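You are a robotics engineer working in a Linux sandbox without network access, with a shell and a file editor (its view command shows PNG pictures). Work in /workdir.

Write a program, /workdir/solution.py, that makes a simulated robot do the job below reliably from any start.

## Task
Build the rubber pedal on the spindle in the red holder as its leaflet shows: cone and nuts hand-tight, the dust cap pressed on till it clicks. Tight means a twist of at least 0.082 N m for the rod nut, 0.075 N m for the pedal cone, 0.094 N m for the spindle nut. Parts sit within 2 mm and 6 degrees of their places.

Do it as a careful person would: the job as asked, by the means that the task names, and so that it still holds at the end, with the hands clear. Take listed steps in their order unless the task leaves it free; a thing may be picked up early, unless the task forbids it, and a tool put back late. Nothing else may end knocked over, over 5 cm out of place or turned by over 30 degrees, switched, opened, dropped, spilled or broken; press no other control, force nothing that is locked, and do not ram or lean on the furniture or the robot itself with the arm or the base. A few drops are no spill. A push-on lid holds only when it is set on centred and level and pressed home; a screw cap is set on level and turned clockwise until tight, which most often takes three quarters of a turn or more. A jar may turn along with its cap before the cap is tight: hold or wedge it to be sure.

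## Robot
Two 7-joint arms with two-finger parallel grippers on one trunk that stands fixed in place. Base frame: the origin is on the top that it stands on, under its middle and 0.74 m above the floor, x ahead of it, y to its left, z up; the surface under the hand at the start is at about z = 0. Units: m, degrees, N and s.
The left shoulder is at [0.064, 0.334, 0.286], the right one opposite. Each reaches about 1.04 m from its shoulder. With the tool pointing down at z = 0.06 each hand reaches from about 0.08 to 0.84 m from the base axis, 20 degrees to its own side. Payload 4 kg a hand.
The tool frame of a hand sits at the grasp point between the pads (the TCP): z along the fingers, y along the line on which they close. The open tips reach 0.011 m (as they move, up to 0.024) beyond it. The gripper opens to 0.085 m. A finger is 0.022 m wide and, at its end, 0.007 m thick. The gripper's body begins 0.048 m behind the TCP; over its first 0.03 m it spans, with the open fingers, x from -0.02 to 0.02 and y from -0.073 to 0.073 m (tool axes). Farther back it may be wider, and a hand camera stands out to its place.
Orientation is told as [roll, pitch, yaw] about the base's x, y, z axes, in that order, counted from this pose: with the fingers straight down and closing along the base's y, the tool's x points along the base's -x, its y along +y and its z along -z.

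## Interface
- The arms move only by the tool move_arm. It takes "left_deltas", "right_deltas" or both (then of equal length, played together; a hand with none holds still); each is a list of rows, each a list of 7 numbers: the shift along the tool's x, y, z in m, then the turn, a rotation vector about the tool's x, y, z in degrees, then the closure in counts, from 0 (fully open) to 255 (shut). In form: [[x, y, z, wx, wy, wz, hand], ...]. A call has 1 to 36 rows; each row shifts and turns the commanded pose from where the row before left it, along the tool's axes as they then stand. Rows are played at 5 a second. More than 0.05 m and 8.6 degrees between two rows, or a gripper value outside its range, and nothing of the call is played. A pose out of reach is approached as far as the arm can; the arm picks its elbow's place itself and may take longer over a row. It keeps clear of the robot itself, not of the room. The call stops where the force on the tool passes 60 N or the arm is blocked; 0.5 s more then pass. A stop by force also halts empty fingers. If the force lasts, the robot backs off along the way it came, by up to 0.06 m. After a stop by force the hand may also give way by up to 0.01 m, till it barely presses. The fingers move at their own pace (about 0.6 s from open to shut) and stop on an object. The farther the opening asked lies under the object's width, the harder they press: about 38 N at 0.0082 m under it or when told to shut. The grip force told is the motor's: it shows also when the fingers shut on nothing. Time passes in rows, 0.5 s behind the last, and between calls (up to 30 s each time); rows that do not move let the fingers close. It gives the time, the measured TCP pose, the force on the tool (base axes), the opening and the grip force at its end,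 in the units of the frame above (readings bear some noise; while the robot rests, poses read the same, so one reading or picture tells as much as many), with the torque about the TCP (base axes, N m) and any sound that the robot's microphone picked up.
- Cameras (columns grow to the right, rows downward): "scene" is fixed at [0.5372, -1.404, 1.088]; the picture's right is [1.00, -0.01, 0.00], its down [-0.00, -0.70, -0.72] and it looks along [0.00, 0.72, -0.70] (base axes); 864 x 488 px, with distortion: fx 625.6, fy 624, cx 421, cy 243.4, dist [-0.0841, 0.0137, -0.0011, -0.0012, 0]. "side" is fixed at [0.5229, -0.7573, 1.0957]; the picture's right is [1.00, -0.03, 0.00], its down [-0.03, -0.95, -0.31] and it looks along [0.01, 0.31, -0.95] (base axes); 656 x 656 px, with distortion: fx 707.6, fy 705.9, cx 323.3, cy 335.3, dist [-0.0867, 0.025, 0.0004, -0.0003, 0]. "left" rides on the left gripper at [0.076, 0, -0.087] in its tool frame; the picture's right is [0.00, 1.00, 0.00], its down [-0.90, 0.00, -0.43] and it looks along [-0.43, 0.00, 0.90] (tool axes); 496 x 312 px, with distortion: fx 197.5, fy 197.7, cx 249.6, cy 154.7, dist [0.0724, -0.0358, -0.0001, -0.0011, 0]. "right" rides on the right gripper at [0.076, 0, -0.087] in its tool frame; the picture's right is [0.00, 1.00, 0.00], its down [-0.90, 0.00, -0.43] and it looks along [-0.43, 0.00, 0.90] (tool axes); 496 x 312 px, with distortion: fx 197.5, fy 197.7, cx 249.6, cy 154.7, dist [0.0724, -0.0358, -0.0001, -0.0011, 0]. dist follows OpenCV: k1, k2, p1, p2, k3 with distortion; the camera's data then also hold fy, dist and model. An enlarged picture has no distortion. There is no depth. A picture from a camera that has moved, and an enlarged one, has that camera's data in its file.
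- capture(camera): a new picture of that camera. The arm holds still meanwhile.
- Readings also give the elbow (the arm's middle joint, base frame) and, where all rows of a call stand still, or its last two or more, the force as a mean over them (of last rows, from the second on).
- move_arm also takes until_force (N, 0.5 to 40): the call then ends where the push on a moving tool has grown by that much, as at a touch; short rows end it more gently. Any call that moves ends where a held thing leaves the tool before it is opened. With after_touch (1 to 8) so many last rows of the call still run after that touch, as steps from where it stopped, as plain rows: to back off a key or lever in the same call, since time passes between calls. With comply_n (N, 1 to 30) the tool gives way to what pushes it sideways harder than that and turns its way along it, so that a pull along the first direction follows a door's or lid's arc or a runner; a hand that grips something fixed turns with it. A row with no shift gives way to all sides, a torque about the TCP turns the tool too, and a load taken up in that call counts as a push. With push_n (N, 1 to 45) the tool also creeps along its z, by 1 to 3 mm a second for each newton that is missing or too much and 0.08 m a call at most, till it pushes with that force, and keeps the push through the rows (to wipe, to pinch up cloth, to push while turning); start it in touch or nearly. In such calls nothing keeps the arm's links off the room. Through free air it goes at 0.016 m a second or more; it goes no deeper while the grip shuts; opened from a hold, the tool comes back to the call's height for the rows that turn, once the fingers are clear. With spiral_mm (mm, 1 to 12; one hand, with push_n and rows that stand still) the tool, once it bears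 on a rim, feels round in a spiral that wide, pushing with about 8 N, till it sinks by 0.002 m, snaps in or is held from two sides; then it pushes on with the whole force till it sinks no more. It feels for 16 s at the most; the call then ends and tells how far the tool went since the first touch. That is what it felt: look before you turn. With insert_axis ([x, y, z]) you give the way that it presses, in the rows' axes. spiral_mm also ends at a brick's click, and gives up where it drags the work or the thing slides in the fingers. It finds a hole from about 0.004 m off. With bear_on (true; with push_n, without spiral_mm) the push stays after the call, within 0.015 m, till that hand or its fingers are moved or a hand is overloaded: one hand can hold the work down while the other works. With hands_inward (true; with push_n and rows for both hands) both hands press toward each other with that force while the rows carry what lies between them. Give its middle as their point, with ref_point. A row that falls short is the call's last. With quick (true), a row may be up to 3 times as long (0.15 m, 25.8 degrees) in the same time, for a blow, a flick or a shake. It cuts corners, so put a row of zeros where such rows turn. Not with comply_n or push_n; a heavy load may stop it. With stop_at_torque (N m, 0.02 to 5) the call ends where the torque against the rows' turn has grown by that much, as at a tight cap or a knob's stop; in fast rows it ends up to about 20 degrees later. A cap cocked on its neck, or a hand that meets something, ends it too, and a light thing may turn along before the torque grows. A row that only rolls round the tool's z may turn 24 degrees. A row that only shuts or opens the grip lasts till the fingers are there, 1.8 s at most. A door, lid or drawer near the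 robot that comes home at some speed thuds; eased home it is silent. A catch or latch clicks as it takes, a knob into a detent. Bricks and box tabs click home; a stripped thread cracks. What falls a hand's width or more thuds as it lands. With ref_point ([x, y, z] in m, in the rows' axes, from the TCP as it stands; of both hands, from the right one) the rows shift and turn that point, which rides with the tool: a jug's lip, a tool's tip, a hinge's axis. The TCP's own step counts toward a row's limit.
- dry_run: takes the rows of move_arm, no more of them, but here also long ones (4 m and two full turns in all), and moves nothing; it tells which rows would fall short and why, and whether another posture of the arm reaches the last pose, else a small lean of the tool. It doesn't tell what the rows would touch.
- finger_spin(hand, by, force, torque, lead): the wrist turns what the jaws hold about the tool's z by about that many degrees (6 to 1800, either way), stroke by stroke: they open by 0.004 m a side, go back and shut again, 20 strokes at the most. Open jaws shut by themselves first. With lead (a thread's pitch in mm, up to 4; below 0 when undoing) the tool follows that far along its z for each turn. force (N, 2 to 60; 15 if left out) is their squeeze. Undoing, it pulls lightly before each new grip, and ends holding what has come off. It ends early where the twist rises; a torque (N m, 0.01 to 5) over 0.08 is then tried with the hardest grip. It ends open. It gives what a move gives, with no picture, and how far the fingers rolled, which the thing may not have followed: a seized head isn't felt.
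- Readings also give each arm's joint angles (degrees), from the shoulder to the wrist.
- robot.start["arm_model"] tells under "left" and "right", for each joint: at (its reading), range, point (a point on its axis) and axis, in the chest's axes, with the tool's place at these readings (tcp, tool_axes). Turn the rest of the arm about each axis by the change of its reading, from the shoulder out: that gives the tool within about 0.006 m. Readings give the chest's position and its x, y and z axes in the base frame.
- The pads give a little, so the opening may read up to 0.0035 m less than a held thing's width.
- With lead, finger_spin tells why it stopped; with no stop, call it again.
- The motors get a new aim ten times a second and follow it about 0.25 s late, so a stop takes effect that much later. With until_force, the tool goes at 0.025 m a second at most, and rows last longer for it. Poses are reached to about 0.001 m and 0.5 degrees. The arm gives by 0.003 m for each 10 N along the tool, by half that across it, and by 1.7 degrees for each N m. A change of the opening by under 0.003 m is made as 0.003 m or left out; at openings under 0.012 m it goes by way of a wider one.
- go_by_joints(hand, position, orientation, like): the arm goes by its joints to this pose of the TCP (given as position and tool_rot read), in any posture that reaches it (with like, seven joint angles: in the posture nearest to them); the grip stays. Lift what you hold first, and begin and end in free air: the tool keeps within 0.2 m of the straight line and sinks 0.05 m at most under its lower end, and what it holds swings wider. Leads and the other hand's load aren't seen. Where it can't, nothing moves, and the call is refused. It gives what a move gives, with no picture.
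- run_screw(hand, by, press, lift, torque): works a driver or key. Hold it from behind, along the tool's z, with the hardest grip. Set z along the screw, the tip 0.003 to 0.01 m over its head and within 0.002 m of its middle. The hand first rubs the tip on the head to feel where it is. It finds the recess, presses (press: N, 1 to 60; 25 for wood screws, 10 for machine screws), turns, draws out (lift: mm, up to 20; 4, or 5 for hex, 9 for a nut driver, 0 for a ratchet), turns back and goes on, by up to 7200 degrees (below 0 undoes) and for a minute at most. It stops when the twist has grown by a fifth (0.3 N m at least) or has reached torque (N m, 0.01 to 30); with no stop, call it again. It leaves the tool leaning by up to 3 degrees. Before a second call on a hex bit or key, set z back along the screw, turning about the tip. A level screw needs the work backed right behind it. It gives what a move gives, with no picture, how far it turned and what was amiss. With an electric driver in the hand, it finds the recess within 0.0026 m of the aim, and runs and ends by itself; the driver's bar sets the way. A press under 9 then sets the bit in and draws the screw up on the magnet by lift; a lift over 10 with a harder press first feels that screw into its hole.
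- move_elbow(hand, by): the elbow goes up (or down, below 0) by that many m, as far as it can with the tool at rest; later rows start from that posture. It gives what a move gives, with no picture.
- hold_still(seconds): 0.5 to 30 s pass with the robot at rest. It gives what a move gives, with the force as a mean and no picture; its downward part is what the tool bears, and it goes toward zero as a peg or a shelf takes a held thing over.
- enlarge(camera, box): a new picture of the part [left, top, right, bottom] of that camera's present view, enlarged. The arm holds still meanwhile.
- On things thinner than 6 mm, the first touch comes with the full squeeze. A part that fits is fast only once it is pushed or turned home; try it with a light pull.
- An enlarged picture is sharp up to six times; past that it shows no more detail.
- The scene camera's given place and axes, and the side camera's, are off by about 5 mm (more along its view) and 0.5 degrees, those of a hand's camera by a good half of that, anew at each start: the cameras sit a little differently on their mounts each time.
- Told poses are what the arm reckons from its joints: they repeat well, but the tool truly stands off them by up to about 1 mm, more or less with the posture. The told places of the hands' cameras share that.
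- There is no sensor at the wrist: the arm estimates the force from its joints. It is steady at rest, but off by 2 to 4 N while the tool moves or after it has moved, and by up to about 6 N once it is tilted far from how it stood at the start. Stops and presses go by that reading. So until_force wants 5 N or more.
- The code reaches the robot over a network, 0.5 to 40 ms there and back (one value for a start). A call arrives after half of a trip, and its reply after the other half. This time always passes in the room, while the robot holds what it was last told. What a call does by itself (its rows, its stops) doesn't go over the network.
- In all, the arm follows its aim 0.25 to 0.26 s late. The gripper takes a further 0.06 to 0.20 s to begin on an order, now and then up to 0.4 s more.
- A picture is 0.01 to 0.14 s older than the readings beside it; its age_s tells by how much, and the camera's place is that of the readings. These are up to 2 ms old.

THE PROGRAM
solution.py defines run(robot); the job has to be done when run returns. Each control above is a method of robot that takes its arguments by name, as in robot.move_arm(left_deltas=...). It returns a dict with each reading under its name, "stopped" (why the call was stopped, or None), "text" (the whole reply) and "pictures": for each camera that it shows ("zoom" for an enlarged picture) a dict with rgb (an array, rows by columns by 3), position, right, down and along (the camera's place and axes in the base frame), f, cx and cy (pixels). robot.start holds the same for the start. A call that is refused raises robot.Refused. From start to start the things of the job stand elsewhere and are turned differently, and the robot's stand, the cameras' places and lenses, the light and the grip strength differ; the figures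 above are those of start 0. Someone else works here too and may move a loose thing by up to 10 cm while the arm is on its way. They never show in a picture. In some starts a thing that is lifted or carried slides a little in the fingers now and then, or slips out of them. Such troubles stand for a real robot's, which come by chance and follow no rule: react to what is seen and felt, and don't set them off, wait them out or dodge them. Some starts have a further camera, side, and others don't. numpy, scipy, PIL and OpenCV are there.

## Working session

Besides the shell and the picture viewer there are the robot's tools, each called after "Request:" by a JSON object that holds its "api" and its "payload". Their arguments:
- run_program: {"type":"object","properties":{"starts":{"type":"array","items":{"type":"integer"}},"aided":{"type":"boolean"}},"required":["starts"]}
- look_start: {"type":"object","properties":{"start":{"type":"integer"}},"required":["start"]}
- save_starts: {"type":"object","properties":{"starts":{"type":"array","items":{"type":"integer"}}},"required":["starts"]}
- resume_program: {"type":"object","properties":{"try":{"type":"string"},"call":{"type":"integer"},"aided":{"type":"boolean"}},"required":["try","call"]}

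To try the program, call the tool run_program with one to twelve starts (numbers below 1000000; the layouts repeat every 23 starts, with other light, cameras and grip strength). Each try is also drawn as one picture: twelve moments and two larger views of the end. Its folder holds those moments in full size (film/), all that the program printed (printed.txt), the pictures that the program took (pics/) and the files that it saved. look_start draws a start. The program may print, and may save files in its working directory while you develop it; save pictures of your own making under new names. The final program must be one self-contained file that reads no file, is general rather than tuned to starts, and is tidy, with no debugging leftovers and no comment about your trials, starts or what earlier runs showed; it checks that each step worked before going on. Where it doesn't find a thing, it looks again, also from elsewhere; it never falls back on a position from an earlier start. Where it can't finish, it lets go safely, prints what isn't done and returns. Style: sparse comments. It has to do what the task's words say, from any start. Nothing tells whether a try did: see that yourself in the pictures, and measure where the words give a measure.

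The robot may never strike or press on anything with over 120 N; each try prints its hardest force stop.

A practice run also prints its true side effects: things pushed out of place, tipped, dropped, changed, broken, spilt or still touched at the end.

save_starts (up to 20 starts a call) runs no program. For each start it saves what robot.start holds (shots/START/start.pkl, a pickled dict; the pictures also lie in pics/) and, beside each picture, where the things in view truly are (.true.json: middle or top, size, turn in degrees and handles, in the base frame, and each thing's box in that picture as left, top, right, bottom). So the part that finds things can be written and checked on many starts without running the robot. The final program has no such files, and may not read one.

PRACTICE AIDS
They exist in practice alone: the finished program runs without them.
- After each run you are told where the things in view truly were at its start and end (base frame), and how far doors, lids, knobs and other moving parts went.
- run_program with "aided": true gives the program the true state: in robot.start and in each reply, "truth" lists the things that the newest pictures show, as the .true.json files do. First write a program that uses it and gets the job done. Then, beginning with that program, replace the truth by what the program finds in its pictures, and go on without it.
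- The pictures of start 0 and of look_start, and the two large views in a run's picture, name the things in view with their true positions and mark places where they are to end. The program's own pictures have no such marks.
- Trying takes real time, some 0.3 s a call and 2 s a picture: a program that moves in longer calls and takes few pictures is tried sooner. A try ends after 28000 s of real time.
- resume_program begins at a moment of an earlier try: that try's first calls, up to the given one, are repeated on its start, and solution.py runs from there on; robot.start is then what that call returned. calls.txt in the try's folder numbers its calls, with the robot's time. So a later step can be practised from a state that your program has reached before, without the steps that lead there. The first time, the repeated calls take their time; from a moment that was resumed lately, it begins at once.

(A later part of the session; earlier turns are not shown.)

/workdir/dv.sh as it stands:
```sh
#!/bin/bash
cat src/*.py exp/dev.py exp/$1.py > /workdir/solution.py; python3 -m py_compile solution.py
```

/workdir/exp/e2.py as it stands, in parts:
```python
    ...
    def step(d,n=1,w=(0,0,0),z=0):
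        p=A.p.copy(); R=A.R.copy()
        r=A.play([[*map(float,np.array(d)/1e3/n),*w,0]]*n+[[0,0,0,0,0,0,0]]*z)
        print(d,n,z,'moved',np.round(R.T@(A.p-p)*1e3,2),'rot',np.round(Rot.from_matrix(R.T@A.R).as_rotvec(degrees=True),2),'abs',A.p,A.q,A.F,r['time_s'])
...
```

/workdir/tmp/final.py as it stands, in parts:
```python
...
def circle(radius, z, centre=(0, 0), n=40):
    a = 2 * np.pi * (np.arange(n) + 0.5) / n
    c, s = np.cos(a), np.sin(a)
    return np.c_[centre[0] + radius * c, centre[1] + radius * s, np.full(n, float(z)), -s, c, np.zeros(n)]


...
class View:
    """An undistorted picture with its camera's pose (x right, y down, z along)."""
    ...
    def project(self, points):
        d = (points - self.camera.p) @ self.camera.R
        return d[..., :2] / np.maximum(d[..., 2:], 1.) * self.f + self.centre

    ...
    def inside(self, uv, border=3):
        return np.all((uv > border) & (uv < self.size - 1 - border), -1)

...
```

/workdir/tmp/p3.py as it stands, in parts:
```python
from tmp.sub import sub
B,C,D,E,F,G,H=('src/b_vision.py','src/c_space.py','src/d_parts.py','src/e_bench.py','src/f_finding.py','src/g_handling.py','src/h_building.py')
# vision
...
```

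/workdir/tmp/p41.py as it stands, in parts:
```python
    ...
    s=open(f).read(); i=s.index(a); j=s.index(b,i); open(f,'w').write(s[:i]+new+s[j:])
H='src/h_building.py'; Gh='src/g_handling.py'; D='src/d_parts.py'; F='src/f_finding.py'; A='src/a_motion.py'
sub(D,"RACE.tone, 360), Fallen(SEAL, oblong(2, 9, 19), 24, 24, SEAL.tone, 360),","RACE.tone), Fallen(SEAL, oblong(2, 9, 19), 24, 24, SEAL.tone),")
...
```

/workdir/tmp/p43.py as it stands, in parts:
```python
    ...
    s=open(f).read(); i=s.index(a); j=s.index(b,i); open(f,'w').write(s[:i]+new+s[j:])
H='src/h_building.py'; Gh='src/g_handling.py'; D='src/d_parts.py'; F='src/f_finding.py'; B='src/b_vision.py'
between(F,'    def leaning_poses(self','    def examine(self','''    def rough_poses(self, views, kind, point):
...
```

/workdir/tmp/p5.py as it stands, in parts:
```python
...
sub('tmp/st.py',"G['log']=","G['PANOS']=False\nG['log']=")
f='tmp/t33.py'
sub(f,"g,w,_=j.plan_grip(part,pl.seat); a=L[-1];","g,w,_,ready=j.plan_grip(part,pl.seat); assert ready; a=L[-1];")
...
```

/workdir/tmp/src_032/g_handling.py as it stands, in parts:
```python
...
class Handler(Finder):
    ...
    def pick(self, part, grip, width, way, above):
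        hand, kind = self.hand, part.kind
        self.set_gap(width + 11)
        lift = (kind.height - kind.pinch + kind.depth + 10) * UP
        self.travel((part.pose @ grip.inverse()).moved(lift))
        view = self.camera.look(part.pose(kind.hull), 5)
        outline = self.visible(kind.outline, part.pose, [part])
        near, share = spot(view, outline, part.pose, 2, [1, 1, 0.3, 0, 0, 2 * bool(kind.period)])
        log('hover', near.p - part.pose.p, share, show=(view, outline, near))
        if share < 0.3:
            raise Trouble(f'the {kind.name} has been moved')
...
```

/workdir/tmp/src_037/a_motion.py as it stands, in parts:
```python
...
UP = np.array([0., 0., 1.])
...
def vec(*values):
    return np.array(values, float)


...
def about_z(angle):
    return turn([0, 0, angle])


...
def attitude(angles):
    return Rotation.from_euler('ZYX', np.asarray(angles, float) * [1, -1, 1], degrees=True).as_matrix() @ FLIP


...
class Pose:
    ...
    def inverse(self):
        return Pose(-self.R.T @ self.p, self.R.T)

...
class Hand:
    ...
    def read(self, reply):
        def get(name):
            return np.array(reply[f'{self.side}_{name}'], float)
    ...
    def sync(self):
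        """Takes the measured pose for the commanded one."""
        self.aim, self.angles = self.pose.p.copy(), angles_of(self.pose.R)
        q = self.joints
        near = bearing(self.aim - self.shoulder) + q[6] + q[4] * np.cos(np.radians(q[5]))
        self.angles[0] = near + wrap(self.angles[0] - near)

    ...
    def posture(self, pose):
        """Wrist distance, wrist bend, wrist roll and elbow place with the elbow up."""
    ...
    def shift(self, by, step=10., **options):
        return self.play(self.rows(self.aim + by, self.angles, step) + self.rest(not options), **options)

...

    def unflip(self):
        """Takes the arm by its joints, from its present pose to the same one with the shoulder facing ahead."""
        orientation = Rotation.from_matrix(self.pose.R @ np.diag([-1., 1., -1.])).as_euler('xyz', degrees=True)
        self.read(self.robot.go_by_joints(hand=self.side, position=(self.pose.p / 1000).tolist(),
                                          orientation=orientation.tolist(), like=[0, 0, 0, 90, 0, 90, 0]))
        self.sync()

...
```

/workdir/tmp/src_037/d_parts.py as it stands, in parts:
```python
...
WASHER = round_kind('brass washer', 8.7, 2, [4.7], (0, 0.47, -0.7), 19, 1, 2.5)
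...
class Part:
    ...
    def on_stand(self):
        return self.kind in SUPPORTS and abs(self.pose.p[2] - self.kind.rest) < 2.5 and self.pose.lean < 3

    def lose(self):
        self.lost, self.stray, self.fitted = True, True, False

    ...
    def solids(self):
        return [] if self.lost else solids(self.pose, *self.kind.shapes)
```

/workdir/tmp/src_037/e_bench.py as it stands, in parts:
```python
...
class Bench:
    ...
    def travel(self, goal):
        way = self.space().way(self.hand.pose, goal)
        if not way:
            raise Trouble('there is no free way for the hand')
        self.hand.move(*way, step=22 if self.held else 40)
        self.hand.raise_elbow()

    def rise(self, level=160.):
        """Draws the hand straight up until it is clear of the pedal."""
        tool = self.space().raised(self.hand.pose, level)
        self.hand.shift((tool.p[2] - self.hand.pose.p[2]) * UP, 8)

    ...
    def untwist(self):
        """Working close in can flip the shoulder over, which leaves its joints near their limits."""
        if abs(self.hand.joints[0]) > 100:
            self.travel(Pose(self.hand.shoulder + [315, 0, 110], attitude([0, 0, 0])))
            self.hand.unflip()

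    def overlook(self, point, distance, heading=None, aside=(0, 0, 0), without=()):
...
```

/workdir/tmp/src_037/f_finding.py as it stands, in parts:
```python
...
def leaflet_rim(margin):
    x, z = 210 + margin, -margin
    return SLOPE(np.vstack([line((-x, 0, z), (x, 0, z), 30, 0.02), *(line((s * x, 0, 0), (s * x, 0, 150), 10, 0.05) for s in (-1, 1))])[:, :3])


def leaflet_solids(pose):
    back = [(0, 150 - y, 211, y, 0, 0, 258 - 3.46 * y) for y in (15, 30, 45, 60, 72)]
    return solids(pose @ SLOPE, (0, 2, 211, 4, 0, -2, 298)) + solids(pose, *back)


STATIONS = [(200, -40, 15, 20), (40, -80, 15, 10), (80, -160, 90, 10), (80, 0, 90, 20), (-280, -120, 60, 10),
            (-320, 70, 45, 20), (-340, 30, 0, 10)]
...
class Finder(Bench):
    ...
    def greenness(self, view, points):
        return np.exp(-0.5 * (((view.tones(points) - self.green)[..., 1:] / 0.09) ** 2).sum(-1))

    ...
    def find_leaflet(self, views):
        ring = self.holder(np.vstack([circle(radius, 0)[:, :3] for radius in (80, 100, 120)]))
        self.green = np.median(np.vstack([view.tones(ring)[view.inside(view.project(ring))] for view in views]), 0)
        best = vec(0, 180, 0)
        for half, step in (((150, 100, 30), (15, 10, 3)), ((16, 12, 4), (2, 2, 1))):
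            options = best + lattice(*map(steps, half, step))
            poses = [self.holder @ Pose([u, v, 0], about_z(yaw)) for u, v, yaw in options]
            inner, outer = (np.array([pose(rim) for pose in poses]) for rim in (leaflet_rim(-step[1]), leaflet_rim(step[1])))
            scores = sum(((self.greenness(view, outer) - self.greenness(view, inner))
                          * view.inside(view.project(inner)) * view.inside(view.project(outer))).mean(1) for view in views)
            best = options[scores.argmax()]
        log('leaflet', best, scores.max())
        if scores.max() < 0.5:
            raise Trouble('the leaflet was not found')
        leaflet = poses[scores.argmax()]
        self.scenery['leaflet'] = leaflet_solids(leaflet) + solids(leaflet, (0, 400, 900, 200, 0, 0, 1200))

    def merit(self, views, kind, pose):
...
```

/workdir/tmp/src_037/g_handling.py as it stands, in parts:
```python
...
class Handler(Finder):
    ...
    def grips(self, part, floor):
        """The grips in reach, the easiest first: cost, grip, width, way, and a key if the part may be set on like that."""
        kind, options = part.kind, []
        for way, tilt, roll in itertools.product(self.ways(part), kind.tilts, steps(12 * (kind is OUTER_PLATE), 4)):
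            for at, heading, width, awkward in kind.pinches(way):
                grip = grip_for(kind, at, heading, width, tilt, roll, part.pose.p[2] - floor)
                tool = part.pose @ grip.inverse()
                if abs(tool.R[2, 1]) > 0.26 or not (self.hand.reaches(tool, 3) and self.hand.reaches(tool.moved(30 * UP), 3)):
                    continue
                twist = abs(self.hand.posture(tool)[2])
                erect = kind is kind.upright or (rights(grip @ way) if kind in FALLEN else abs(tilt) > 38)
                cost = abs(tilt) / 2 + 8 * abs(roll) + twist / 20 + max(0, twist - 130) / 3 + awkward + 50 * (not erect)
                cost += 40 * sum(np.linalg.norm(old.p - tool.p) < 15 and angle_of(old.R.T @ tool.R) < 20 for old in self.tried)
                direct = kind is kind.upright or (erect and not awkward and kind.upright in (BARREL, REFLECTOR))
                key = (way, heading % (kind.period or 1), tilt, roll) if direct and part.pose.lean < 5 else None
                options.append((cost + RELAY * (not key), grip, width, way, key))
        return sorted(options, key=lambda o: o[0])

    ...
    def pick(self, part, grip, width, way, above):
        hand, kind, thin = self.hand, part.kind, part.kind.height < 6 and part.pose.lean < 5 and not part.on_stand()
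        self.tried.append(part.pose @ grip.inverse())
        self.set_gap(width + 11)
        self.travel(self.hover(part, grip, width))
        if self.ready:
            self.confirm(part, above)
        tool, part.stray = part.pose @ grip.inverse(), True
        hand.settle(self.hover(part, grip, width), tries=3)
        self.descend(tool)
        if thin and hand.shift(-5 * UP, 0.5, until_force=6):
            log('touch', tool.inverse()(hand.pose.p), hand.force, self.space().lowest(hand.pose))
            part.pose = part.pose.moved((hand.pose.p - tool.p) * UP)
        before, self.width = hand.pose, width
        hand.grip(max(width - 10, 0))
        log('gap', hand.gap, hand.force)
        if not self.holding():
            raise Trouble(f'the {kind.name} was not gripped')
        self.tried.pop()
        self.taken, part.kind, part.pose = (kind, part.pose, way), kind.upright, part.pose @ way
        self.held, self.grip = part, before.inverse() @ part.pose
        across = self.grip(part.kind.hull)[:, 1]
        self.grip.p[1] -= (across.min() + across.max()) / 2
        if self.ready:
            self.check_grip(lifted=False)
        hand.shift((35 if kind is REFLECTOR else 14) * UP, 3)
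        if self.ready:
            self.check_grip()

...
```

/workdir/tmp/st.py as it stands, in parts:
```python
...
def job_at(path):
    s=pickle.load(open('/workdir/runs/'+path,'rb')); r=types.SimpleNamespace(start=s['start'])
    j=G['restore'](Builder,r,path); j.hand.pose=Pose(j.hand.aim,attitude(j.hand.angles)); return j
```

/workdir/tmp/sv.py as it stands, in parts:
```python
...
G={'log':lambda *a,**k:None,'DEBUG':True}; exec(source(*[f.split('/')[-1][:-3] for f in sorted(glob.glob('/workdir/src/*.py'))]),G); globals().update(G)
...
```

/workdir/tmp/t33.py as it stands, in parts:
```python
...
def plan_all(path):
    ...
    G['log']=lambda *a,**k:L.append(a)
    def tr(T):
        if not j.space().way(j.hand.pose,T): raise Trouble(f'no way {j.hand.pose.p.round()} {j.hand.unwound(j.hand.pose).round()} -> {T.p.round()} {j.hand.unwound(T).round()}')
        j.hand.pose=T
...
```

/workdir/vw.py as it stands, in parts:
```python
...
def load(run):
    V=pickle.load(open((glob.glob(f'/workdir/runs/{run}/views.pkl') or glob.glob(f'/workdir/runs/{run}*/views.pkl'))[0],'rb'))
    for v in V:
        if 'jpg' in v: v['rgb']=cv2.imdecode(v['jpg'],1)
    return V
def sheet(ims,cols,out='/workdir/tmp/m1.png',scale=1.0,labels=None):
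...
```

View /workdir/tmp/m1.png

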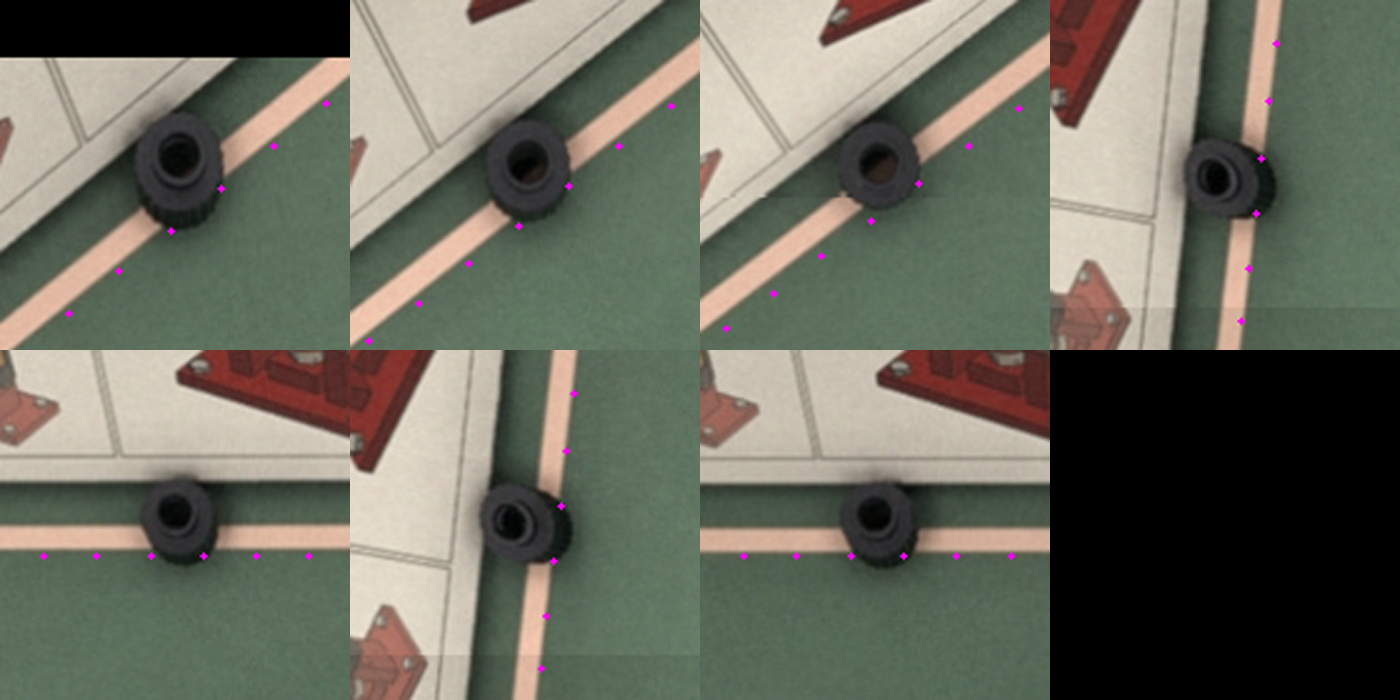

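```bash
cd /workdir; cp -r src tmp/src_037b; cat > tmp/p1.py <<'E'
from tmp.sub import sub
f='src/f_finding.py'
sub(f,"((16, 12, 4), (2, 2, 1))):","((16, 24, 4), (2, 2, 1))):")
sub(f,"""            inner, outer = (np.array([pose(rim) for pose in poses]) for rim in (leaflet_rim(-step[1]), leaflet_rim(step[1])))
            scores = sum(((self.greenness(view, outer) - self.greenness(view, inner))
                          * view.inside(view.project(inner)) * view.inside(view.project(outer))).mean(1) for view in views)
""","""            rims = np.array([[pose(rim) for pose in poses] for rim in map(leaflet_rim, vec(1, -1, -1, -1) * step[1] - [0, 0, 5, 10])])
            shown = [(self.greenness(view, rims), view.inside(view.project(rims)).all(0)) for view in views]
            scores = sum(((green[0] - green[1:].max(0)) * inside).mean(1) for green, inside in shown)
""")
sub(f,"""        self.scenery['leaflet'] = leaflet_solids(leaflet) + solids(leaflet, (0, 400, 900, 200, 0, 0, 1200))
""","""        self.scenery['leaflet'] = leaflet_solids(leaflet) + solids(leaflet, WALL) + solids(self.holder, *NEIGHBOURS)
""")
sub(f,"""STATIONS = [""","""WALL = (0, 380, 900, 200, 0, 0, 1200)
NEIGHBOURS = [(-720, 330, 280, 210, 0, 0, 280), (720, 330, 280, 210, 0, 0, 280), (-600, 0, 190, 200, 0, 0, 50)]
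STATIONS = [""")
f='src/e_bench.py'
sub(f,'''        """Working close in can flip the shoulder over, which leaves its joints near their limits."""
        if abs(self.hand.joints[0]) > 100:
            self.travel(Pose(self.hand.shoulder + [315, 0, 110], attitude([0, 0, 0])))
            self.hand.unflip()
''','''        """Working close in can flip the shoulder or the wrist over, which leaves their joints near their limits."""
        q, home = self.hand.joints, Pose(self.hand.shoulder + [315, 0, 110], attitude([0, 0, 0]))
        if abs(q[0]) > 100 or abs(q[4]) > 120 or q[5] < 0:
            try:
                self.travel(home)
            except Trouble:
                self.hand.sync()
                self.rise(280.)
            self.hand.unflip(home)
''')
f='src/a_motion.py'
sub(f,'''    def unflip(self):
        """Takes the arm by its joints, from its present pose to the same one with the shoulder facing ahead."""
        orientation = Rotation.from_matrix(self.pose.R @ np.diag([-1., 1., -1.])).as_euler('xyz', degrees=True)
        self.read(self.robot.go_by_joints(hand=self.side, position=(self.pose.p / 1000).tolist(),
''','''    def unflip(self, pose):
        """Takes the arm by its joints to the pose, in its plainest posture."""
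        orientation = Rotation.from_matrix(pose.R @ np.diag([-1., 1., -1.])).as_euler('xyz', degrees=True)
        self.read(self.robot.go_by_joints(hand=self.side, position=(pose.p / 1000).tolist(),
''')
f='src/g_handling.py'
sub(f,"""                cost = abs(tilt) / 2 + 8 * abs(roll)""","""                slant = 2 * abs(tilt - 58) if kind is WASHER and part.lies_flat() else abs(tilt) / 2
                cost = slant + 8 * abs(roll)""")
sub(f,"""        hand, kind, thin = self.hand, part.kind, part.kind.height < 6 and part.pose.lean < 5 and not part.on_stand()
""","""        hand, kind = self.hand, part.kind
""")
sub(f,"""        if thin and hand.shift(-5 * UP, 0.5, until_force=6):
""","""        flat = part.lies_flat()
        if flat and hand.shift(-5 * UP, 0.5, until_force=6):
""")
sub(f,"""        before, self.width = hand.pose, width
""","""        before, self.width = hand.pose, width
        if flat and kind is WASHER:
            hand.shift(-1.5 * UP, 1)
""")
f='src/d_parts.py'
sub(f,"""    def lose(self):""",'''    def lies_flat(self):
        """A thin part on the bare bench is only caught by fingertips that touch the bench, the washer by slanting ones."""
        return self.kind.height < 6 and self.pose.lean < 5 and not self.on_stand()

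    def lose(self):''')
E
PYTHONPATH=. python3 tmp/p1.py; ./dv.sh rdrop; cat tmp/sv.py | head -30; python3 - <<'E'
import json,glob
f=glob.glob('/workdir/shots/0/**/*scene*.true.json',recursive=True)[0]
d=json.load(open(f)); d=d if isinstance(d,list) else d.get('things',d)
print([t['name'] for t in d])
E
cat > tmp/t76.py <<'E'
from tmp.st import *
from multiprocessing import Pool
def one(run):
    j=job_at(run+'/state_0.pkl'); D=load(run); V=[View(d,Pose(d['cp'],d['cR'])) for d in D if d['label']=='pano' and d['f']==620][:7]
    old=j.holder.inverse()(np.array(j.scenery['leaflet'])[-1,:3])-[0,400,600]; L=[]; G['log']=lambda *a,**k:L.append(a); t=time.time(); j.find_leaflet(V)
    u,v,yaw=L[-1][1]; P=j.holder@Pose([u,v,0],about_z(yaw)); ims=[]
    for x in (-200,200):
        pt=P([x,0,3]); view=max(V,key=lambda w:(bool(w.inside(w.project(pt),60)),-np.linalg.norm(w.camera.p-pt))); im=view.rgb.copy()
        for q in view.project(P(G['leaflet_rim'](0))): cv2.circle(im,tuple(int(x) for x in q),1,(255,0,255),-1)
        a,b=view.project(pt).astype(int); ims.append(cv2.copyMakeBorder(im,70,70,70,70,0)[b:b+140,a:a+140])
    return f'{run} old {old[:2].round()} new {L[-1][1]} {L[-1][2]:.2f} {time.time()-t:.0f}s',ims
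if __name__=='__main__':
    runs=[f[5:-12] for a in sys.argv[1:] for f in sorted(glob.glob(f'runs/{a}/state_0.pkl'))]
    with Pool(2) as P: R=P.map(one,runs,1)
    print('\n'.join(r[0] for r in R)); sheet([im for r in R for im in r[1]],10)
E
OMP_NUM_THREADS=1 ./py tmp/t76.py "037_*" "035_*"
```

```text
from exp.off import *
import json,time,glob
G={'log':lambda *a,**k:None,'DEBUG':True}; exec(source(*[f.split('/')[-1][:-3] for f in sorted(glob.glob('/workdir/src/*.py'))]),G); globals().update(G)
TRUE={'dust seal':SEAL,'pedal ball race':RACE,'inner plate':INNER_PLATE,'pedal barrel':BARREL,'tread block':BLOCK,'pedal reflector':REFLECTOR,'outer plate':OUTER_PLATE,'race cup':CUP,'brass washer':WASHER,'rod nut':ROD_NUT,'pedal cone':CONE,'spindle nut':SPINDLE_NUT}
STARTS=[1,2,3,4,5,6,8,11,15,18]
def data(s,run='022'):
    V=[v for v in views(G,f'{run}_start{s}') if v.label=='pano']; H=Pose(*extra(f'{run}_start{s}')['holder'])
    T=[Part(TRUE[t['name']],Pose([1000*t['centre'][0],1000*t['centre'][1],TRUE[t['name']].rest],about_z(t['yaw']))) for t in json.load(open(f'shots/{s%23}/pics/000_scene.true.json'))['things']]
    return V,H,T
['dust seal', 'pedal ball race', 'inner plate', 'pedal barrel', 'tread block', 'tread block', 'pedal reflector', 'pedal reflector', 'outer plate', 'race cup', 'pedal ball race', 'brass washer', 'rod nut', 'rod nut', 'pedal cone', 'spindle nut']multiprocessing.pool.RemoteTraceback: 
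"""
Traceback (most recent call last):
  File "/workdir/tmp/t76.py", line 5, in one
    old=j.holder.inverse()(np.array(j.scenery['leaflet'])[-1,:3])-[0,400,600]; L=[]; G['log']=lambda *a,**k:L.append(a); t=time.time(); j.find_leaflet(V)
                                                                                                                                        ~~~~~~~~~~~~~~^^^
  File "<string>", line 1079, in find_leaflet
  File "<string>", line 1065, in greenness
  File "<string>", line 321, in tones
  File "<string>", line 274, in sample
cv2.error: OpenCV(4.12.0) /io/opencv/modules/imgproc/src/imgwarp.cpp:1713: error: (-215:Assertion failed) dst.cols < SHRT_MAX && dst.rows < SHRT_MAX && src.cols < SHRT_MAX && src.rows < SHRT_MAX in function 'remap'

"""

The above exception was the direct cause of the following exception:

Traceback (most recent call last):
  File "/workdir/tmp/t76.py", line 14, in <module>
    with Pool(2) as P: R=P.map(one,runs,1)
                         ~~~~~^^^^^^^^^^^^
cv2.error: OpenCV(4.12.0) /io/opencv/modules/imgproc/src/imgwarp.cpp:1713: error: (-215:Assertion failed) dst.cols < SHRT_MAX && dst.rows < SHRT_MAX && src.cols < SHRT_MAX && src.rows < SHRT_MAX in function 'remap'
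```

```bash
cd /workdir; cat src/b_vision.py | sed -n 1,243p
```

```text
# Cameras and edge models. A model is an array of rows: a point on an edge, then the edge's direction.

def circle(radius, z, centre=(0, 0), n=40):
    a = 2 * np.pi * (np.arange(n) + 0.5) / n
    c, s = np.cos(a), np.sin(a)
    return np.c_[centre[0] + radius * c, centre[1] + radius * s, np.full(n, float(z)), -s, c, np.zeros(n)]


def line(a, b, n=8, margin=0.12):
    a, b = vec(*a), vec(*b)
    return np.c_[a + (b - a) * np.linspace(margin, 1 - margin, n)[:, None], np.tile((b - a) / np.linalg.norm(b - a), (n, 1))]


def polygon(corners, z, spacing=1.5):
    sides = zip(corners, np.roll(corners, -1, 0))
    return np.vstack([line([*a, z], [*b, z], int(np.clip(np.linalg.norm(np.subtract(a, b)) / spacing, 2, 16)))
                      for a, b in sides])


def mirrored(half, z, spacing=1.5):
    return polygon(half + [(x, -y) for x, y in half[::-1]], z, spacing)


def hexagon(flats, z, centre=(0, 0)):
    return polygon([centre + flats / 3 ** 0.5 * toward(a)[:2] for a in range(30, 390, 60)], z, 1.1)


def oblong(x, y, z, spacing=1.5):
    return polygon([(-x, -y), (x, -y), (x, y), (-x, y)], z, spacing)


def flanks(eye, radius, low, high, centre=(0, 0), n=10):
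    """The two outlines of an upright cylinder as seen from eye."""
    away = eye[:2] - centre
    spread = np.degrees(np.arccos(min(1., radius / (np.linalg.norm(away) + 1e-9))))
    if spread < 65:
        return np.zeros((0, 6))
    feet = [centre + radius * toward(bearing(away) + s * spread)[:2] for s in (-1, 1)]
    return np.vstack([line([*f, low], [*f, high], n) for f in feet])


def placed(model, pose):
    return np.c_[pose(model[:, :3]), model[:, 3:] @ pose.R.T]


def sample(image, uv):
    flat = np.asarray(uv, np.float32).reshape(-1, uv.shape[-2], 2)
    out = cv2.remap(image, flat[..., 0], flat[..., 1], cv2.INTER_LINEAR, borderMode=cv2.BORDER_REPLICATE)
    return out.reshape(uv.shape[:-1] + image.shape[2:])


def tone(rgb):
    """The logarithms of the brightness, and of red and of blue over green."""
    r, g, b = np.moveaxis(np.log(rgb + 4.), -1, 0)
    return np.stack([(r + g + b) / 3, r - g, b - g], -1)


def edge_field(image, floor):
    """Edge directions as doubled angles, with a length near 1 wherever the contrast is well over floor."""
    gx, gy = (cv2.Sobel(image, cv2.CV_32F, *d, scale=1 / 8) for d in ((1, 0), (0, 1)))
    xx, yy, xy = (cv2.transform(product, np.ones((1, 3))) for product in (gx * gx, gy * gy, gx * gy))
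    return np.dstack([xx - yy, 2 * xy]) / (xx + yy + floor ** 2)[..., None]


def summits(scores, apart, least):
    """The rows and columns of the peaks, the highest first."""
    peaks = (scores == cv2.dilate(scores, np.ones((apart, apart)))) & (scores >= least)
    return sorted(zip(*np.nonzero(peaks)), key=lambda i: -scores[i])


class View:
    """An undistorted picture with its camera's pose (x right, y down, z along)."""

    def __init__(self, picture, correction):
        self.rgb, self.f, self.centre = picture['rgb'], picture['f'], vec(picture['cx'], picture['cy'])
        self.image = cv2.GaussianBlur(self.rgb.astype(np.float32), (0, 0), 0.8)
        self.size = vec(*self.rgb.shape[1::-1])
        u, _, vt = np.linalg.svd(np.c_[picture['right'], picture['down'], picture['along']])
        self.told = Pose(1000 * vec(*picture['position']), u @ vt)
        self.camera, self.fields = self.told @ correction, {}

    def project(self, points):
        d = (points - self.camera.p) @ self.camera.R
        return d[..., :2] / np.maximum(d[..., 2:], 1.) * self.f + self.centre

    def on_level(self, uv, z):
        x = (np.asarray(uv, float) - self.centre) / self.f
        ray = np.concatenate([x, np.ones_like(x[..., :1])], -1) @ self.camera.R.T
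        return self.camera.p + ray * (z - self.camera.p[2]) / np.minimum(ray[..., 2:], -1e-3)

    def inside(self, uv, border=3):
        return np.all((uv > border) & (uv < self.size - 1 - border), -1)

    def tones(self, points):
        return tone(sample(self.image, self.project(points)))

    def trace(self, model):
        uv = self.project(model[..., :3])
        along = self.project(model[..., :3] + 0.1 * model[..., 3:]) - uv
        return uv, along / (np.linalg.norm(along, axis=-1, keepdims=True) + 1e-9)

    def edges(self, model, reach):
        """The picture's edge next to each model point, the normals, and weights by contrast."""
        uv, along = self.trace(model)
        normal = along[:, ::-1] * [1, -1]
        k = np.arange(-reach - 1.5, reach + 1.6, 0.5)
        across = uv[:, None] + normal[:, None] * k[:, None]
        profile = sum(sample(self.image, across + s * along[:, None]) for s in (-1.5, 0, 1.5)) / 3
        slope, k = np.linalg.norm(profile[:, 4:] - profile[:, :-4], axis=2) / 2, k[2:-2]
        peak = (slope[:, 1:-1] >= slope[:, 2:]) & (slope[:, 1:-1] > slope[:, :-2])
        merit = peak * np.sqrt(slope[:, 1:-1]) * np.exp(-0.75 * (k[1:-1] / reach) ** 2)
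        i, j = np.arange(len(uv)), merit.argmax(1) + 1
        a, b, c = slope[i, j - 1], slope[i, j], slope[i, j + 1]
        offset = k[j] + 0.5 * np.clip(0.5 * (a - c) / np.minimum(a - 2 * b + c, -1e-6), -1, 1)
        weight = peak.any(1) * np.clip((b - 2) / 5, 0, 1) * self.inside(uv)
        return uv + normal * offset[:, None], normal, weight

    def agreement(self, models, blur=1.):
        """How well each of a stack of models lies on edges of the picture, 1 at best."""
        if blur not in self.fields:
            self.fields[blur] = edge_field(cv2.GaussianBlur(self.image, (0, 0), blur), 3. / (1 + blur / 2))
        uv, along = self.trace(models)
        doubled = np.stack([along[..., 1] ** 2 - along[..., 0] ** 2, -2 * along[..., 0] * along[..., 1]], -1)
        return ((sample(self.fields[blur], uv) * doubled).sum(-1) * self.inside(uv)).mean(-1)

    def even_agreement(self, model):
        """The edges along the model's main direction count as much as all others, so that a mere line earns little."""
        along = self.trace(model)[1]
        main = np.abs(along @ np.linalg.eigh(along.T @ along)[1][:, 1]) > 0.75
        return sum(self.agreement(model[group]) for group in (main, ~main) if group.sum() > 3) / 2

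    def top_down(self, frame, half, pixel):
        """The picture redrawn on the frame's level: the image, its mask and the place of each pixel."""
        x, y = np.meshgrid(*(steps(h, pixel) for h in half))
        places = frame(np.dstack([x, y, 0 * x]))
        uv = self.project(places)
        shrink = pixel * self.f / np.linalg.norm(self.camera.p - frame.p)
        image = cv2.GaussianBlur(self.image, (0, 0), shrink / 2) if shrink > 1.3 else self.image
        return sample(image, uv), self.inside(uv, 1), places

    def matches(self, model, frame, half, pixel, yaws, count=1):
        """The poses near the frame at which the top of the model lies best on edges, each with its score."""
        top = model[model[:, 2] == model[0, 2]]
        n = int(np.ceil(np.linalg.norm(top[:, :2], axis=1).max() / pixel))
        image, mask, places = self.top_down(frame @ Pose(top[0, 2] * UP), np.add(half, n * pixel), pixel)
        field = np.float32(edge_field(cv2.GaussianBlur(image, (0, 0), 0.6), 2.5) * mask[..., None])
        scores = []
        for yaw in yaws:
            m = placed(top, Pose([0, 0, 0], about_z(yaw)))
            stencil = np.zeros((2 * n + 1, 2 * n + 1, 2), np.float32)
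            cell = np.round(m[:, :2] / pixel).astype(int) + n
            np.add.at(stencil, (cell[:, 1], cell[:, 0]), np.c_[m[:, 4] ** 2 - m[:, 3] ** 2, -2 * m[:, 3] * m[:, 4]])
            scores.append(cv2.matchTemplate(field, stencil, cv2.TM_CCORR) / len(m))
        best, turns = np.max(scores, 0), np.argmax(scores, 0)
        return [(Pose(places[i + n, j + n] - top[0, 2] * frame.R[:, 2], frame.R @ about_z(yaws[turns[i, j]])), float(best[i, j]))
                for i, j in summits(best, n, min(0.15, best.max()))[:count]]


def fit_edges(views, models_at, spread, reaches=(6, 4, 2.5, 2)):
    """Finds the x, zero to start with and of the given spread, that lays models_at(x) on the views' edges.

    Returns x and the share of model points that lie on an edge.
    """
    spread = np.asarray(spread, float)
    x = np.zeros(len(spread))

    def misses(at, found):
        return np.concatenate([((v.project(m[:, :3]) - f[0]) * f[1]).sum(1) for v, m, f in zip(views, models_at(at), found)])

    for reach in reaches:
        found = [v.edges(m, reach) for v, m in zip(views, models_at(x))]
        contrast = np.concatenate([f[2] for f in found])
        r = misses(x, found)
        J = np.stack([(misses(x + 1e-3 * d, found) - r) / 1e-3 for d in np.eye(len(x))], 1)
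        dx = np.zeros(len(x))
        for i in range(8):
            scale = max(reach * 0.7 ** i, 0.35 * reach)
            w = 0.3 * contrast / (1 + ((r + J @ dx) / scale) ** 2) ** 2
            dx = -np.linalg.solve(J.T @ (J * w[:, None]) + np.diag(spread ** -2.), J.T @ (w * r) + x / spread ** 2)
        x = x + dx
    return x, float(np.mean((contrast > 0.25) & (np.abs(misses(x, found)) < 1.2)))


def fit_pose(views, outline, start, spread, pivot=(0, 0, 0), reaches=(6, 4, 2.5, 2), axes=np.eye(3)):
    """Refines a pose. outline(eye) gives the model; spread limits the shifts along and turns about the axes."""
    models = [outline(start.inverse()(v.camera.p)) for v in views]
    centre = start(pivot)

    def pose_at(x):
        return start.turned(axes @ x[3:], centre).moved(axes @ x[:3])

    x, share = fit_edges(views, lambda at: [placed(m, pose_at(at)) for m in models], np.maximum(spread, 1e-3), reaches)
    return pose_at(x), share


class Camera:
    """The camera on a hand."""

    def __init__(self, hand):
        self.hand, self.lens = hand, hand.robot.start['pictures'][hand.side]
        self.correction = Pose([0, 0, 0])
        self.told = hand.pose.inverse() @ View(self.lens, self.correction).told

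    @property
    def mount(self):
        return self.told @ self.correction

    def pixel(self, tool, points):
        d = (tool @ self.mount).inverse()(points)
        x = d[..., :2] / np.maximum(d[..., 2:], 1.)
        r2 = np.minimum((x * x).sum(-1, keepdims=True), 2.)
        k = self.lens['dist']
        return x * (1 + k[0] * r2 + k[1] * r2 ** 2) * self.lens['f'] + [self.lens['cx'], self.lens['cy']]

    def look(self, points, margin=0., zoom=6.):
        """An enlarged picture that holds the points with a margin round them."""
        points = np.atleast_2d(points)
        size = vec(*self.lens['rgb'].shape[1::-1])
        uv = self.pixel(self.hand.pose, points)
        extra = margin * self.lens['f'] / np.linalg.norm(self.hand.pose(self.mount.p) - points.mean(0))
        half = size / 2 * np.clip(((np.ptp(uv, axis=0) + 2 * extra) / size).max(), 1 / zoom, 1)
        middle = np.clip((uv.min(0) + uv.max(0)) / 2, half, size - half)
        return View(self.enlarged(middle, half), self.correction)

    def enlarged(self, middle, half):
        return self.hand.robot.enlarge(camera=self.hand.side, box=np.r_[middle - half, middle + half].tolist())['pictures']['zoom']

    def panorama(self, f=620.):
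        """All that the camera sees ahead of the fingers, pieced together from six enlarged pictures."""
        size, centre = vec(*self.lens['rgb'].shape[1::-1]), f * vec(1.04, 0.73)
        canvas = np.zeros((int(0.8 * f), int(2.08 * f), 3), np.uint8)
        for middle in itertools.product((0.21, 0.79, 0.5), (0.41, 0.16)):
            tile = self.enlarged(size * middle, size * 0.16)
            scale = f / tile['f']
            shift = centre - scale * vec(tile['cx'], tile['cy'])
            cv2.warpAffine(tile['rgb'], np.c_[scale * np.eye(2), shift], canvas.shape[1::-1], canvas, borderMode=cv2.BORDER_TRANSPARENT)
        return View({**tile, 'rgb': canvas, 'f': f, 'cx': centre[0], 'cy': centre[1]}, self.correction)

    def tool_for(self, eye, angles):
        R = attitude(angles)
        return Pose(eye - R @ self.mount.p, R)
```

```bash
cd /workdir; cat > tmp/p2.py <<'E'
from tmp.sub import sub
f='src/f_finding.py'
sub(f,"""            shown = [(self.greenness(view, rims), view.inside(view.project(rims)).all(0)) for view in views]
            scores = sum(((green[0] - green[1:].max(0)) * inside).mean(1) for green, inside in shown)
""","""            scores = 0
            for view in views:
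                outer, *inner = (self.greenness(view, rim) for rim in rims)
                scores += ((outer - np.max(inner, 0)) * view.inside(view.project(rims)).all(0)).mean(1)
""")
E
PYTHONPATH=. python3 tmp/p2.py; OMP_NUM_THREADS=1 ./py tmp/t76.py "037_*" "035_*"
```

```text
037_start0 old [-15. 134.] new [-17. 150.   2.] 1.18 3s
037_start1 old [-68. 134.] new [-60. 148.  -5.] 1.36 3s
037_start10 old [-49. 155.] new [-28. 156.   3.] 1.50 3s
037_start11 old [  3. 156.] new [ -4. 156.  -1.] 1.44 2s
037_start2 old [ -7. 154.] new [ -7. 154.   0.] 1.68 2s
037_start3 old [ 84. 124.] new [ 84. 124.   0.] 1.46 2s
037_start4 old [-12. 132.] new [  2. 132.   2.] 1.32 3s
037_start5 old [ 33. 156.] new [ 26. 156.  -1.] 1.66 3s
037_start6 old [ 43. 134.] new [ 43. 134.   0.] 1.28 3s
037_start7 old [  0. 164.] new [  0. 164.   0.] 1.42 3s
037_start8 old [-28. 136.] new [-26. 150.   4.] 1.23 3s
037_start9 old [  0. 134.] new [  0. 152.   0.] 1.67 3s
035_start23 old [-17. 134.] new [-17. 150.   2.] 1.25 3s
035_start34 old [  0. 156.] new [  0. 156.   0.] 1.44 3s
035_start37 old [-19. 134.] new [-24. 146.  -5.] 1.30 3s
035_start38 old [ 55. 134.] new [ 64. 140.   6.] 1.48 3s
035_start39 old [-99. 134.] new [ 45. 146.  -2.] 1.01 3s
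035_start40 old [ -4. 134.] new [ -7. 144.  -4.] 1.09 3s
035_start41 old [-75. 158.] new [-82. 158.  -1.] 1.63 3s
035_start42 old [ 19. 132.] new [ 36. 142.   6.] 1.27 3s
035_start47 old [-25. 146.] new [-60. 148.  -5.] 1.30 3s
035_start48 old [ -7. 154.] new [ -7. 154.   0.] 1.79 3s
035_start49 old [ 84. 122.] new [ 84. 122.   0.] 1.59 3s
035_start50 old [-12. 132.] new [  2. 132.   2.] 1.40 3s
```

View /workdir/tmp/m1.png

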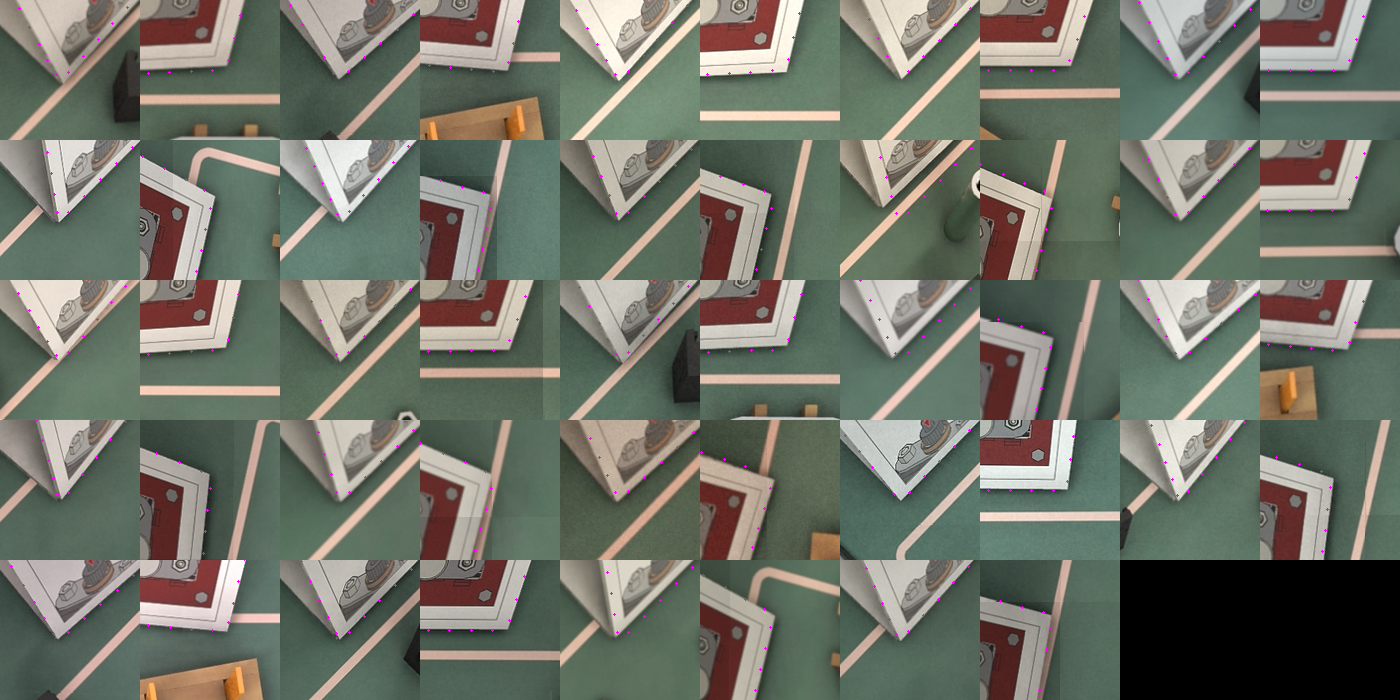

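```bash
cd /workdir; cat > tmp/p2.py <<'E'
from tmp.sub import sub
f='src/f_finding.py'
sub(f,"(((150, 100, 30), (15, 10, 3)), ((16, 24, 4), (2, 2, 1)))","(((150, 100, 30), (15, 10, 3)), ((90, 28, 9), (6, 4, 1.5)), ((10, 10, 3), (2, 2, 1)))")
E
PYTHONPATH=. python3 tmp/p2.py; OMP_NUM_THREADS=1 ./py tmp/t76.py "037_*" "035_*"
```

```text
037_start0 old [-15. 134.] new [-17. 150.   2.] 1.18 4s
037_start1 old [-68. 134.] new [-64.  148.   -5.5] 1.14 4s
037_start10 old [-49. 155.] new [-28. 156.   3.] 1.50 4s
037_start11 old [  3. 156.] new [ -4. 156.  -1.] 1.44 4s
037_start2 old [ -7. 154.] new [ -7. 154.   0.] 1.68 4s
037_start3 old [ 84. 124.] new [ 84. 124.   0.] 1.46 4s
037_start4 old [-12. 132.] new [  4.  132.    2.5] 1.33 4s
037_start5 old [ 33. 156.] new [ 28.  156.   -0.5] 1.45 4s
037_start6 old [ 43. 134.] new [ 43. 134.   0.] 1.28 4s
037_start7 old [  0. 164.] new [  0. 164.   0.] 1.42 4s
037_start8 old [-28. 136.] new [-26.  152.    3.5] 1.18 4s
037_start9 old [  0. 134.] new [  0. 152.   0.] 1.67 4s
035_start23 old [-17. 134.] new [-17.  150.    2.5] 1.43 4s
035_start34 old [  0. 156.] new [  0. 156.   0.] 1.44 4s
035_start37 old [-19. 134.] new [-22.  146.   -5.5] 1.07 4s
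035_start38 old [ 55. 134.] new [ 64. 140.   6.] 1.48 4s
035_start39 old [-99. 134.] new [ 45.  146.   -1.5] 1.08 4s
035_start40 old [ -4. 134.] new [ -9.  142.   -4.5] 1.07 4s
035_start41 old [-75. 158.] new [-82.  158.   -0.5] 1.51 4s
035_start42 old [ 19. 132.] new [ 36. 142.   6.] 1.27 4s
035_start47 old [-25. 146.] new [-64.  148.   -5.5] 1.32 4s
035_start48 old [ -7. 154.] new [ -7. 154.   0.] 1.79 4s
035_start49 old [ 84. 122.] new [ 84. 122.   0.] 1.59 4s
035_start50 old [-12. 132.] new [  0.  130.    1.5] 1.39 4s
```

View /workdir/tmp/m1.png

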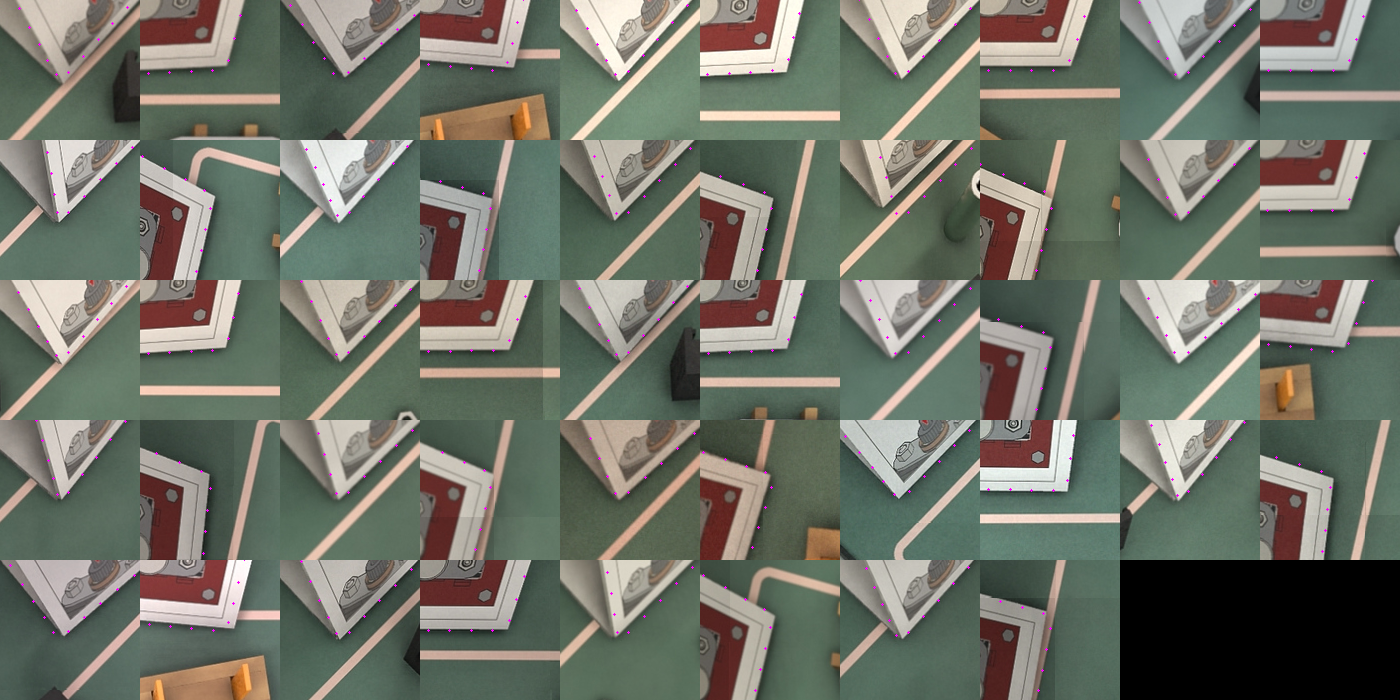

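```bash
cd /workdir; cat > tmp/p2.py <<'E'
from tmp.sub import sub
f='src/f_finding.py'
sub(f,"(((150, 100, 30), (15, 10, 3)), ((90, 28, 9), (6, 4, 1.5)), ((10, 10, 3), (2, 2, 1)))","(((150, 100, 30), (15, 10, 3)), ((16, 24, 5), (2, 2, 1)))")
sub('tmp/t33.py',"    def tr(T):","    j.find_leaflet([View(d,Pose(d['cp'],d['cR'])) for d in load(path.split('/')[0]) if d['label']=='pano' and d['f']==620][:7])\n    def tr(T):")
E
PYTHONPATH=. python3 tmp/p2.py; OMP_NUM_THREADS=1 ./py tmp/t33.py "runs/037_*/state_0.pkl" "runs/035_start3[4-9]/state_0.pkl" "runs/035_start4[0-2]/state_0.pkl" 2>&1 | cut -c1-150; cat exp/rdrop.py
```

```text
037_start0/state_0.pkl
    race cup@[ 702. -357.] c39 [-125.   25.   -0.] w25 above 0 seat [-5. 25.  0.] 11s
037_start1/state_0.pkl
    outer plate@[ 923. -481.] c54 [-54.  50.   0.] w26 above 0 seat [-45.  50.  -0.] 0s
037_start10/state_0.pkl
037_start11/state_0.pkl
    reflector@[ 820. -327.] c110 [16. 10. -0.] w3 above 30 seat [45. 10.  0.] 0s
    reflector@[ 831. -376.] c109 [ 9. 10.  0.] w3 above 30 seat [45. 10.  0.] 0s
037_start2/state_0.pkl
    outer plate@[ 919. -447.] c84 [-59.  45.   4.] w26 above 0 seat [-45.  45.   4.] 0s
    race cup@[1010. -367.] c68 [25. 60. -0.] w25 above 0 seat [-65.  60.  -0.] 2s
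037_start3/state_0.pkl
037_start4/state_0.pkl
    rod nut@[ 997. -405.] c76 [ 9. 45.  0.] w13 above 0 seat [-45.  45.   0.] 2s
037_start5/state_0.pkl
037_start6/state_0.pkl
037_start7/state_0.pkl
    outer plate@[ 951. -418.] c125 [-54.  45.   8.] w26 above 0 seat [-45.  45.   8.] 1s
    dust cap@[ 641. -390.] c2 [25. -0.  0.] w29 above 0 seat [-5. -0.  0.] 12s
037_start8/state_0.pkl
    rod nut@[ 949. -593.] c40 [-33.  45.   0.] w12 above 0 seat [-75.  45.   0.] 1s
    dust cap@[ 627. -456.] c2 [15.  0. -0.] w29 above 0 seat [ 0. -0.  0.] 13s
037_start9/state_0.pkl
035_start34/state_0.pkl
    reflector@[ 821. -327.] c110 [17. 10. -0.] w3 above 30 seat [45. 10. -0.] 1s
    reflector@[ 833. -376.] c76 [-73.  45.  -0.] w15 above 15 seat [-45.  45.   0.] 1s
035_start37/state_0.pkl
035_start38/state_0.pkl
035_start39/state_0.pkl
035_start40/state_0.pkl
035_start41/state_0.pkl
035_start42/state_0.pkl
RESUME=None; UNTIL=17; DROPS=None; RATE=0.35
def run(robot):
    import traceback,random
    rng=random.Random(int(1e5*robot.start['right_position'][0])+SEED)
    robot=Counted(robot); job=restore(Builder,robot,RESUME) if RESUME else Builder(robot)
    first=rng.choice([0,0,8,11])
    drops=set(DROPS) if DROPS is not None else {i for i in range(first,17) if rng.random()<(RATE if first==0 else 0.6)}
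    log('DROPS',sorted(drops))
    bring=job.bring; hand=job.hand; play=hand.play; move=hand.move; st=dict(skip=None,armed=False)
    def bringing(place):
        if job.done in drops: drops.remove(job.done); st['skip']=int(rng.random()<0.25)
        try: return bring(place)
        finally: st['skip']=None
    def moving(*a,**k):
        if st['skip'] is not None:
            st['armed']=st['skip']==0; st['skip']-=1
        return move(*a,**k)
    def playing(rows,**o):
        if not st['armed']: return play(rows,**o)
        st['armed']=False; i=rng.randrange(1,len(rows)); c=closure(job.width+14)
        rows=(rows+hand.rest(3))[:i+3]; rows=rows[:i]+[r[:6]+[c] for r in rows[i:]]
        play(rows); hand.sync(); log('DROP',job.held.kind.name,job.holder.inverse()((hand.pose@job.grip).p),'travel',-st['skip'])
        hand.wait(); play(hand.rest(1)); raise Trouble('induced drop')
    job.bring=bringing; hand.move=moving; hand.play=playing
    try:
        try:
            if not RESUME: LABEL[0]='pano'; job.prepare(); log('cal',job.camera.correction.p,job.holder.p,job.holder.yaw)
            every=job.steps; job.steps=lambda:every()[:UNTIL]
            job.build(); print('ALL DONE')
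        except (Trouble,robot.Refused) as e: log('GAVE UP',job.done,e,loud=True)
        job.withdraw(); world(job); save(job,'end')
    except Exception as e: log('CRASH',traceback.format_exc()); print('CRASH',repr(e)[:100])
    finally: dump(truth=robot.truth,holder=pk(job.holder))
SEED=2
```

```bash
cd /workdir; sed -i 's/^SEED=2/SEED=3/; s/RATE=0.35/RATE=0.3/' exp/rdrop.py; ./dv.sh rdrop; python3 -m py_compile solution.py && echo ok
```

```text
ok
```

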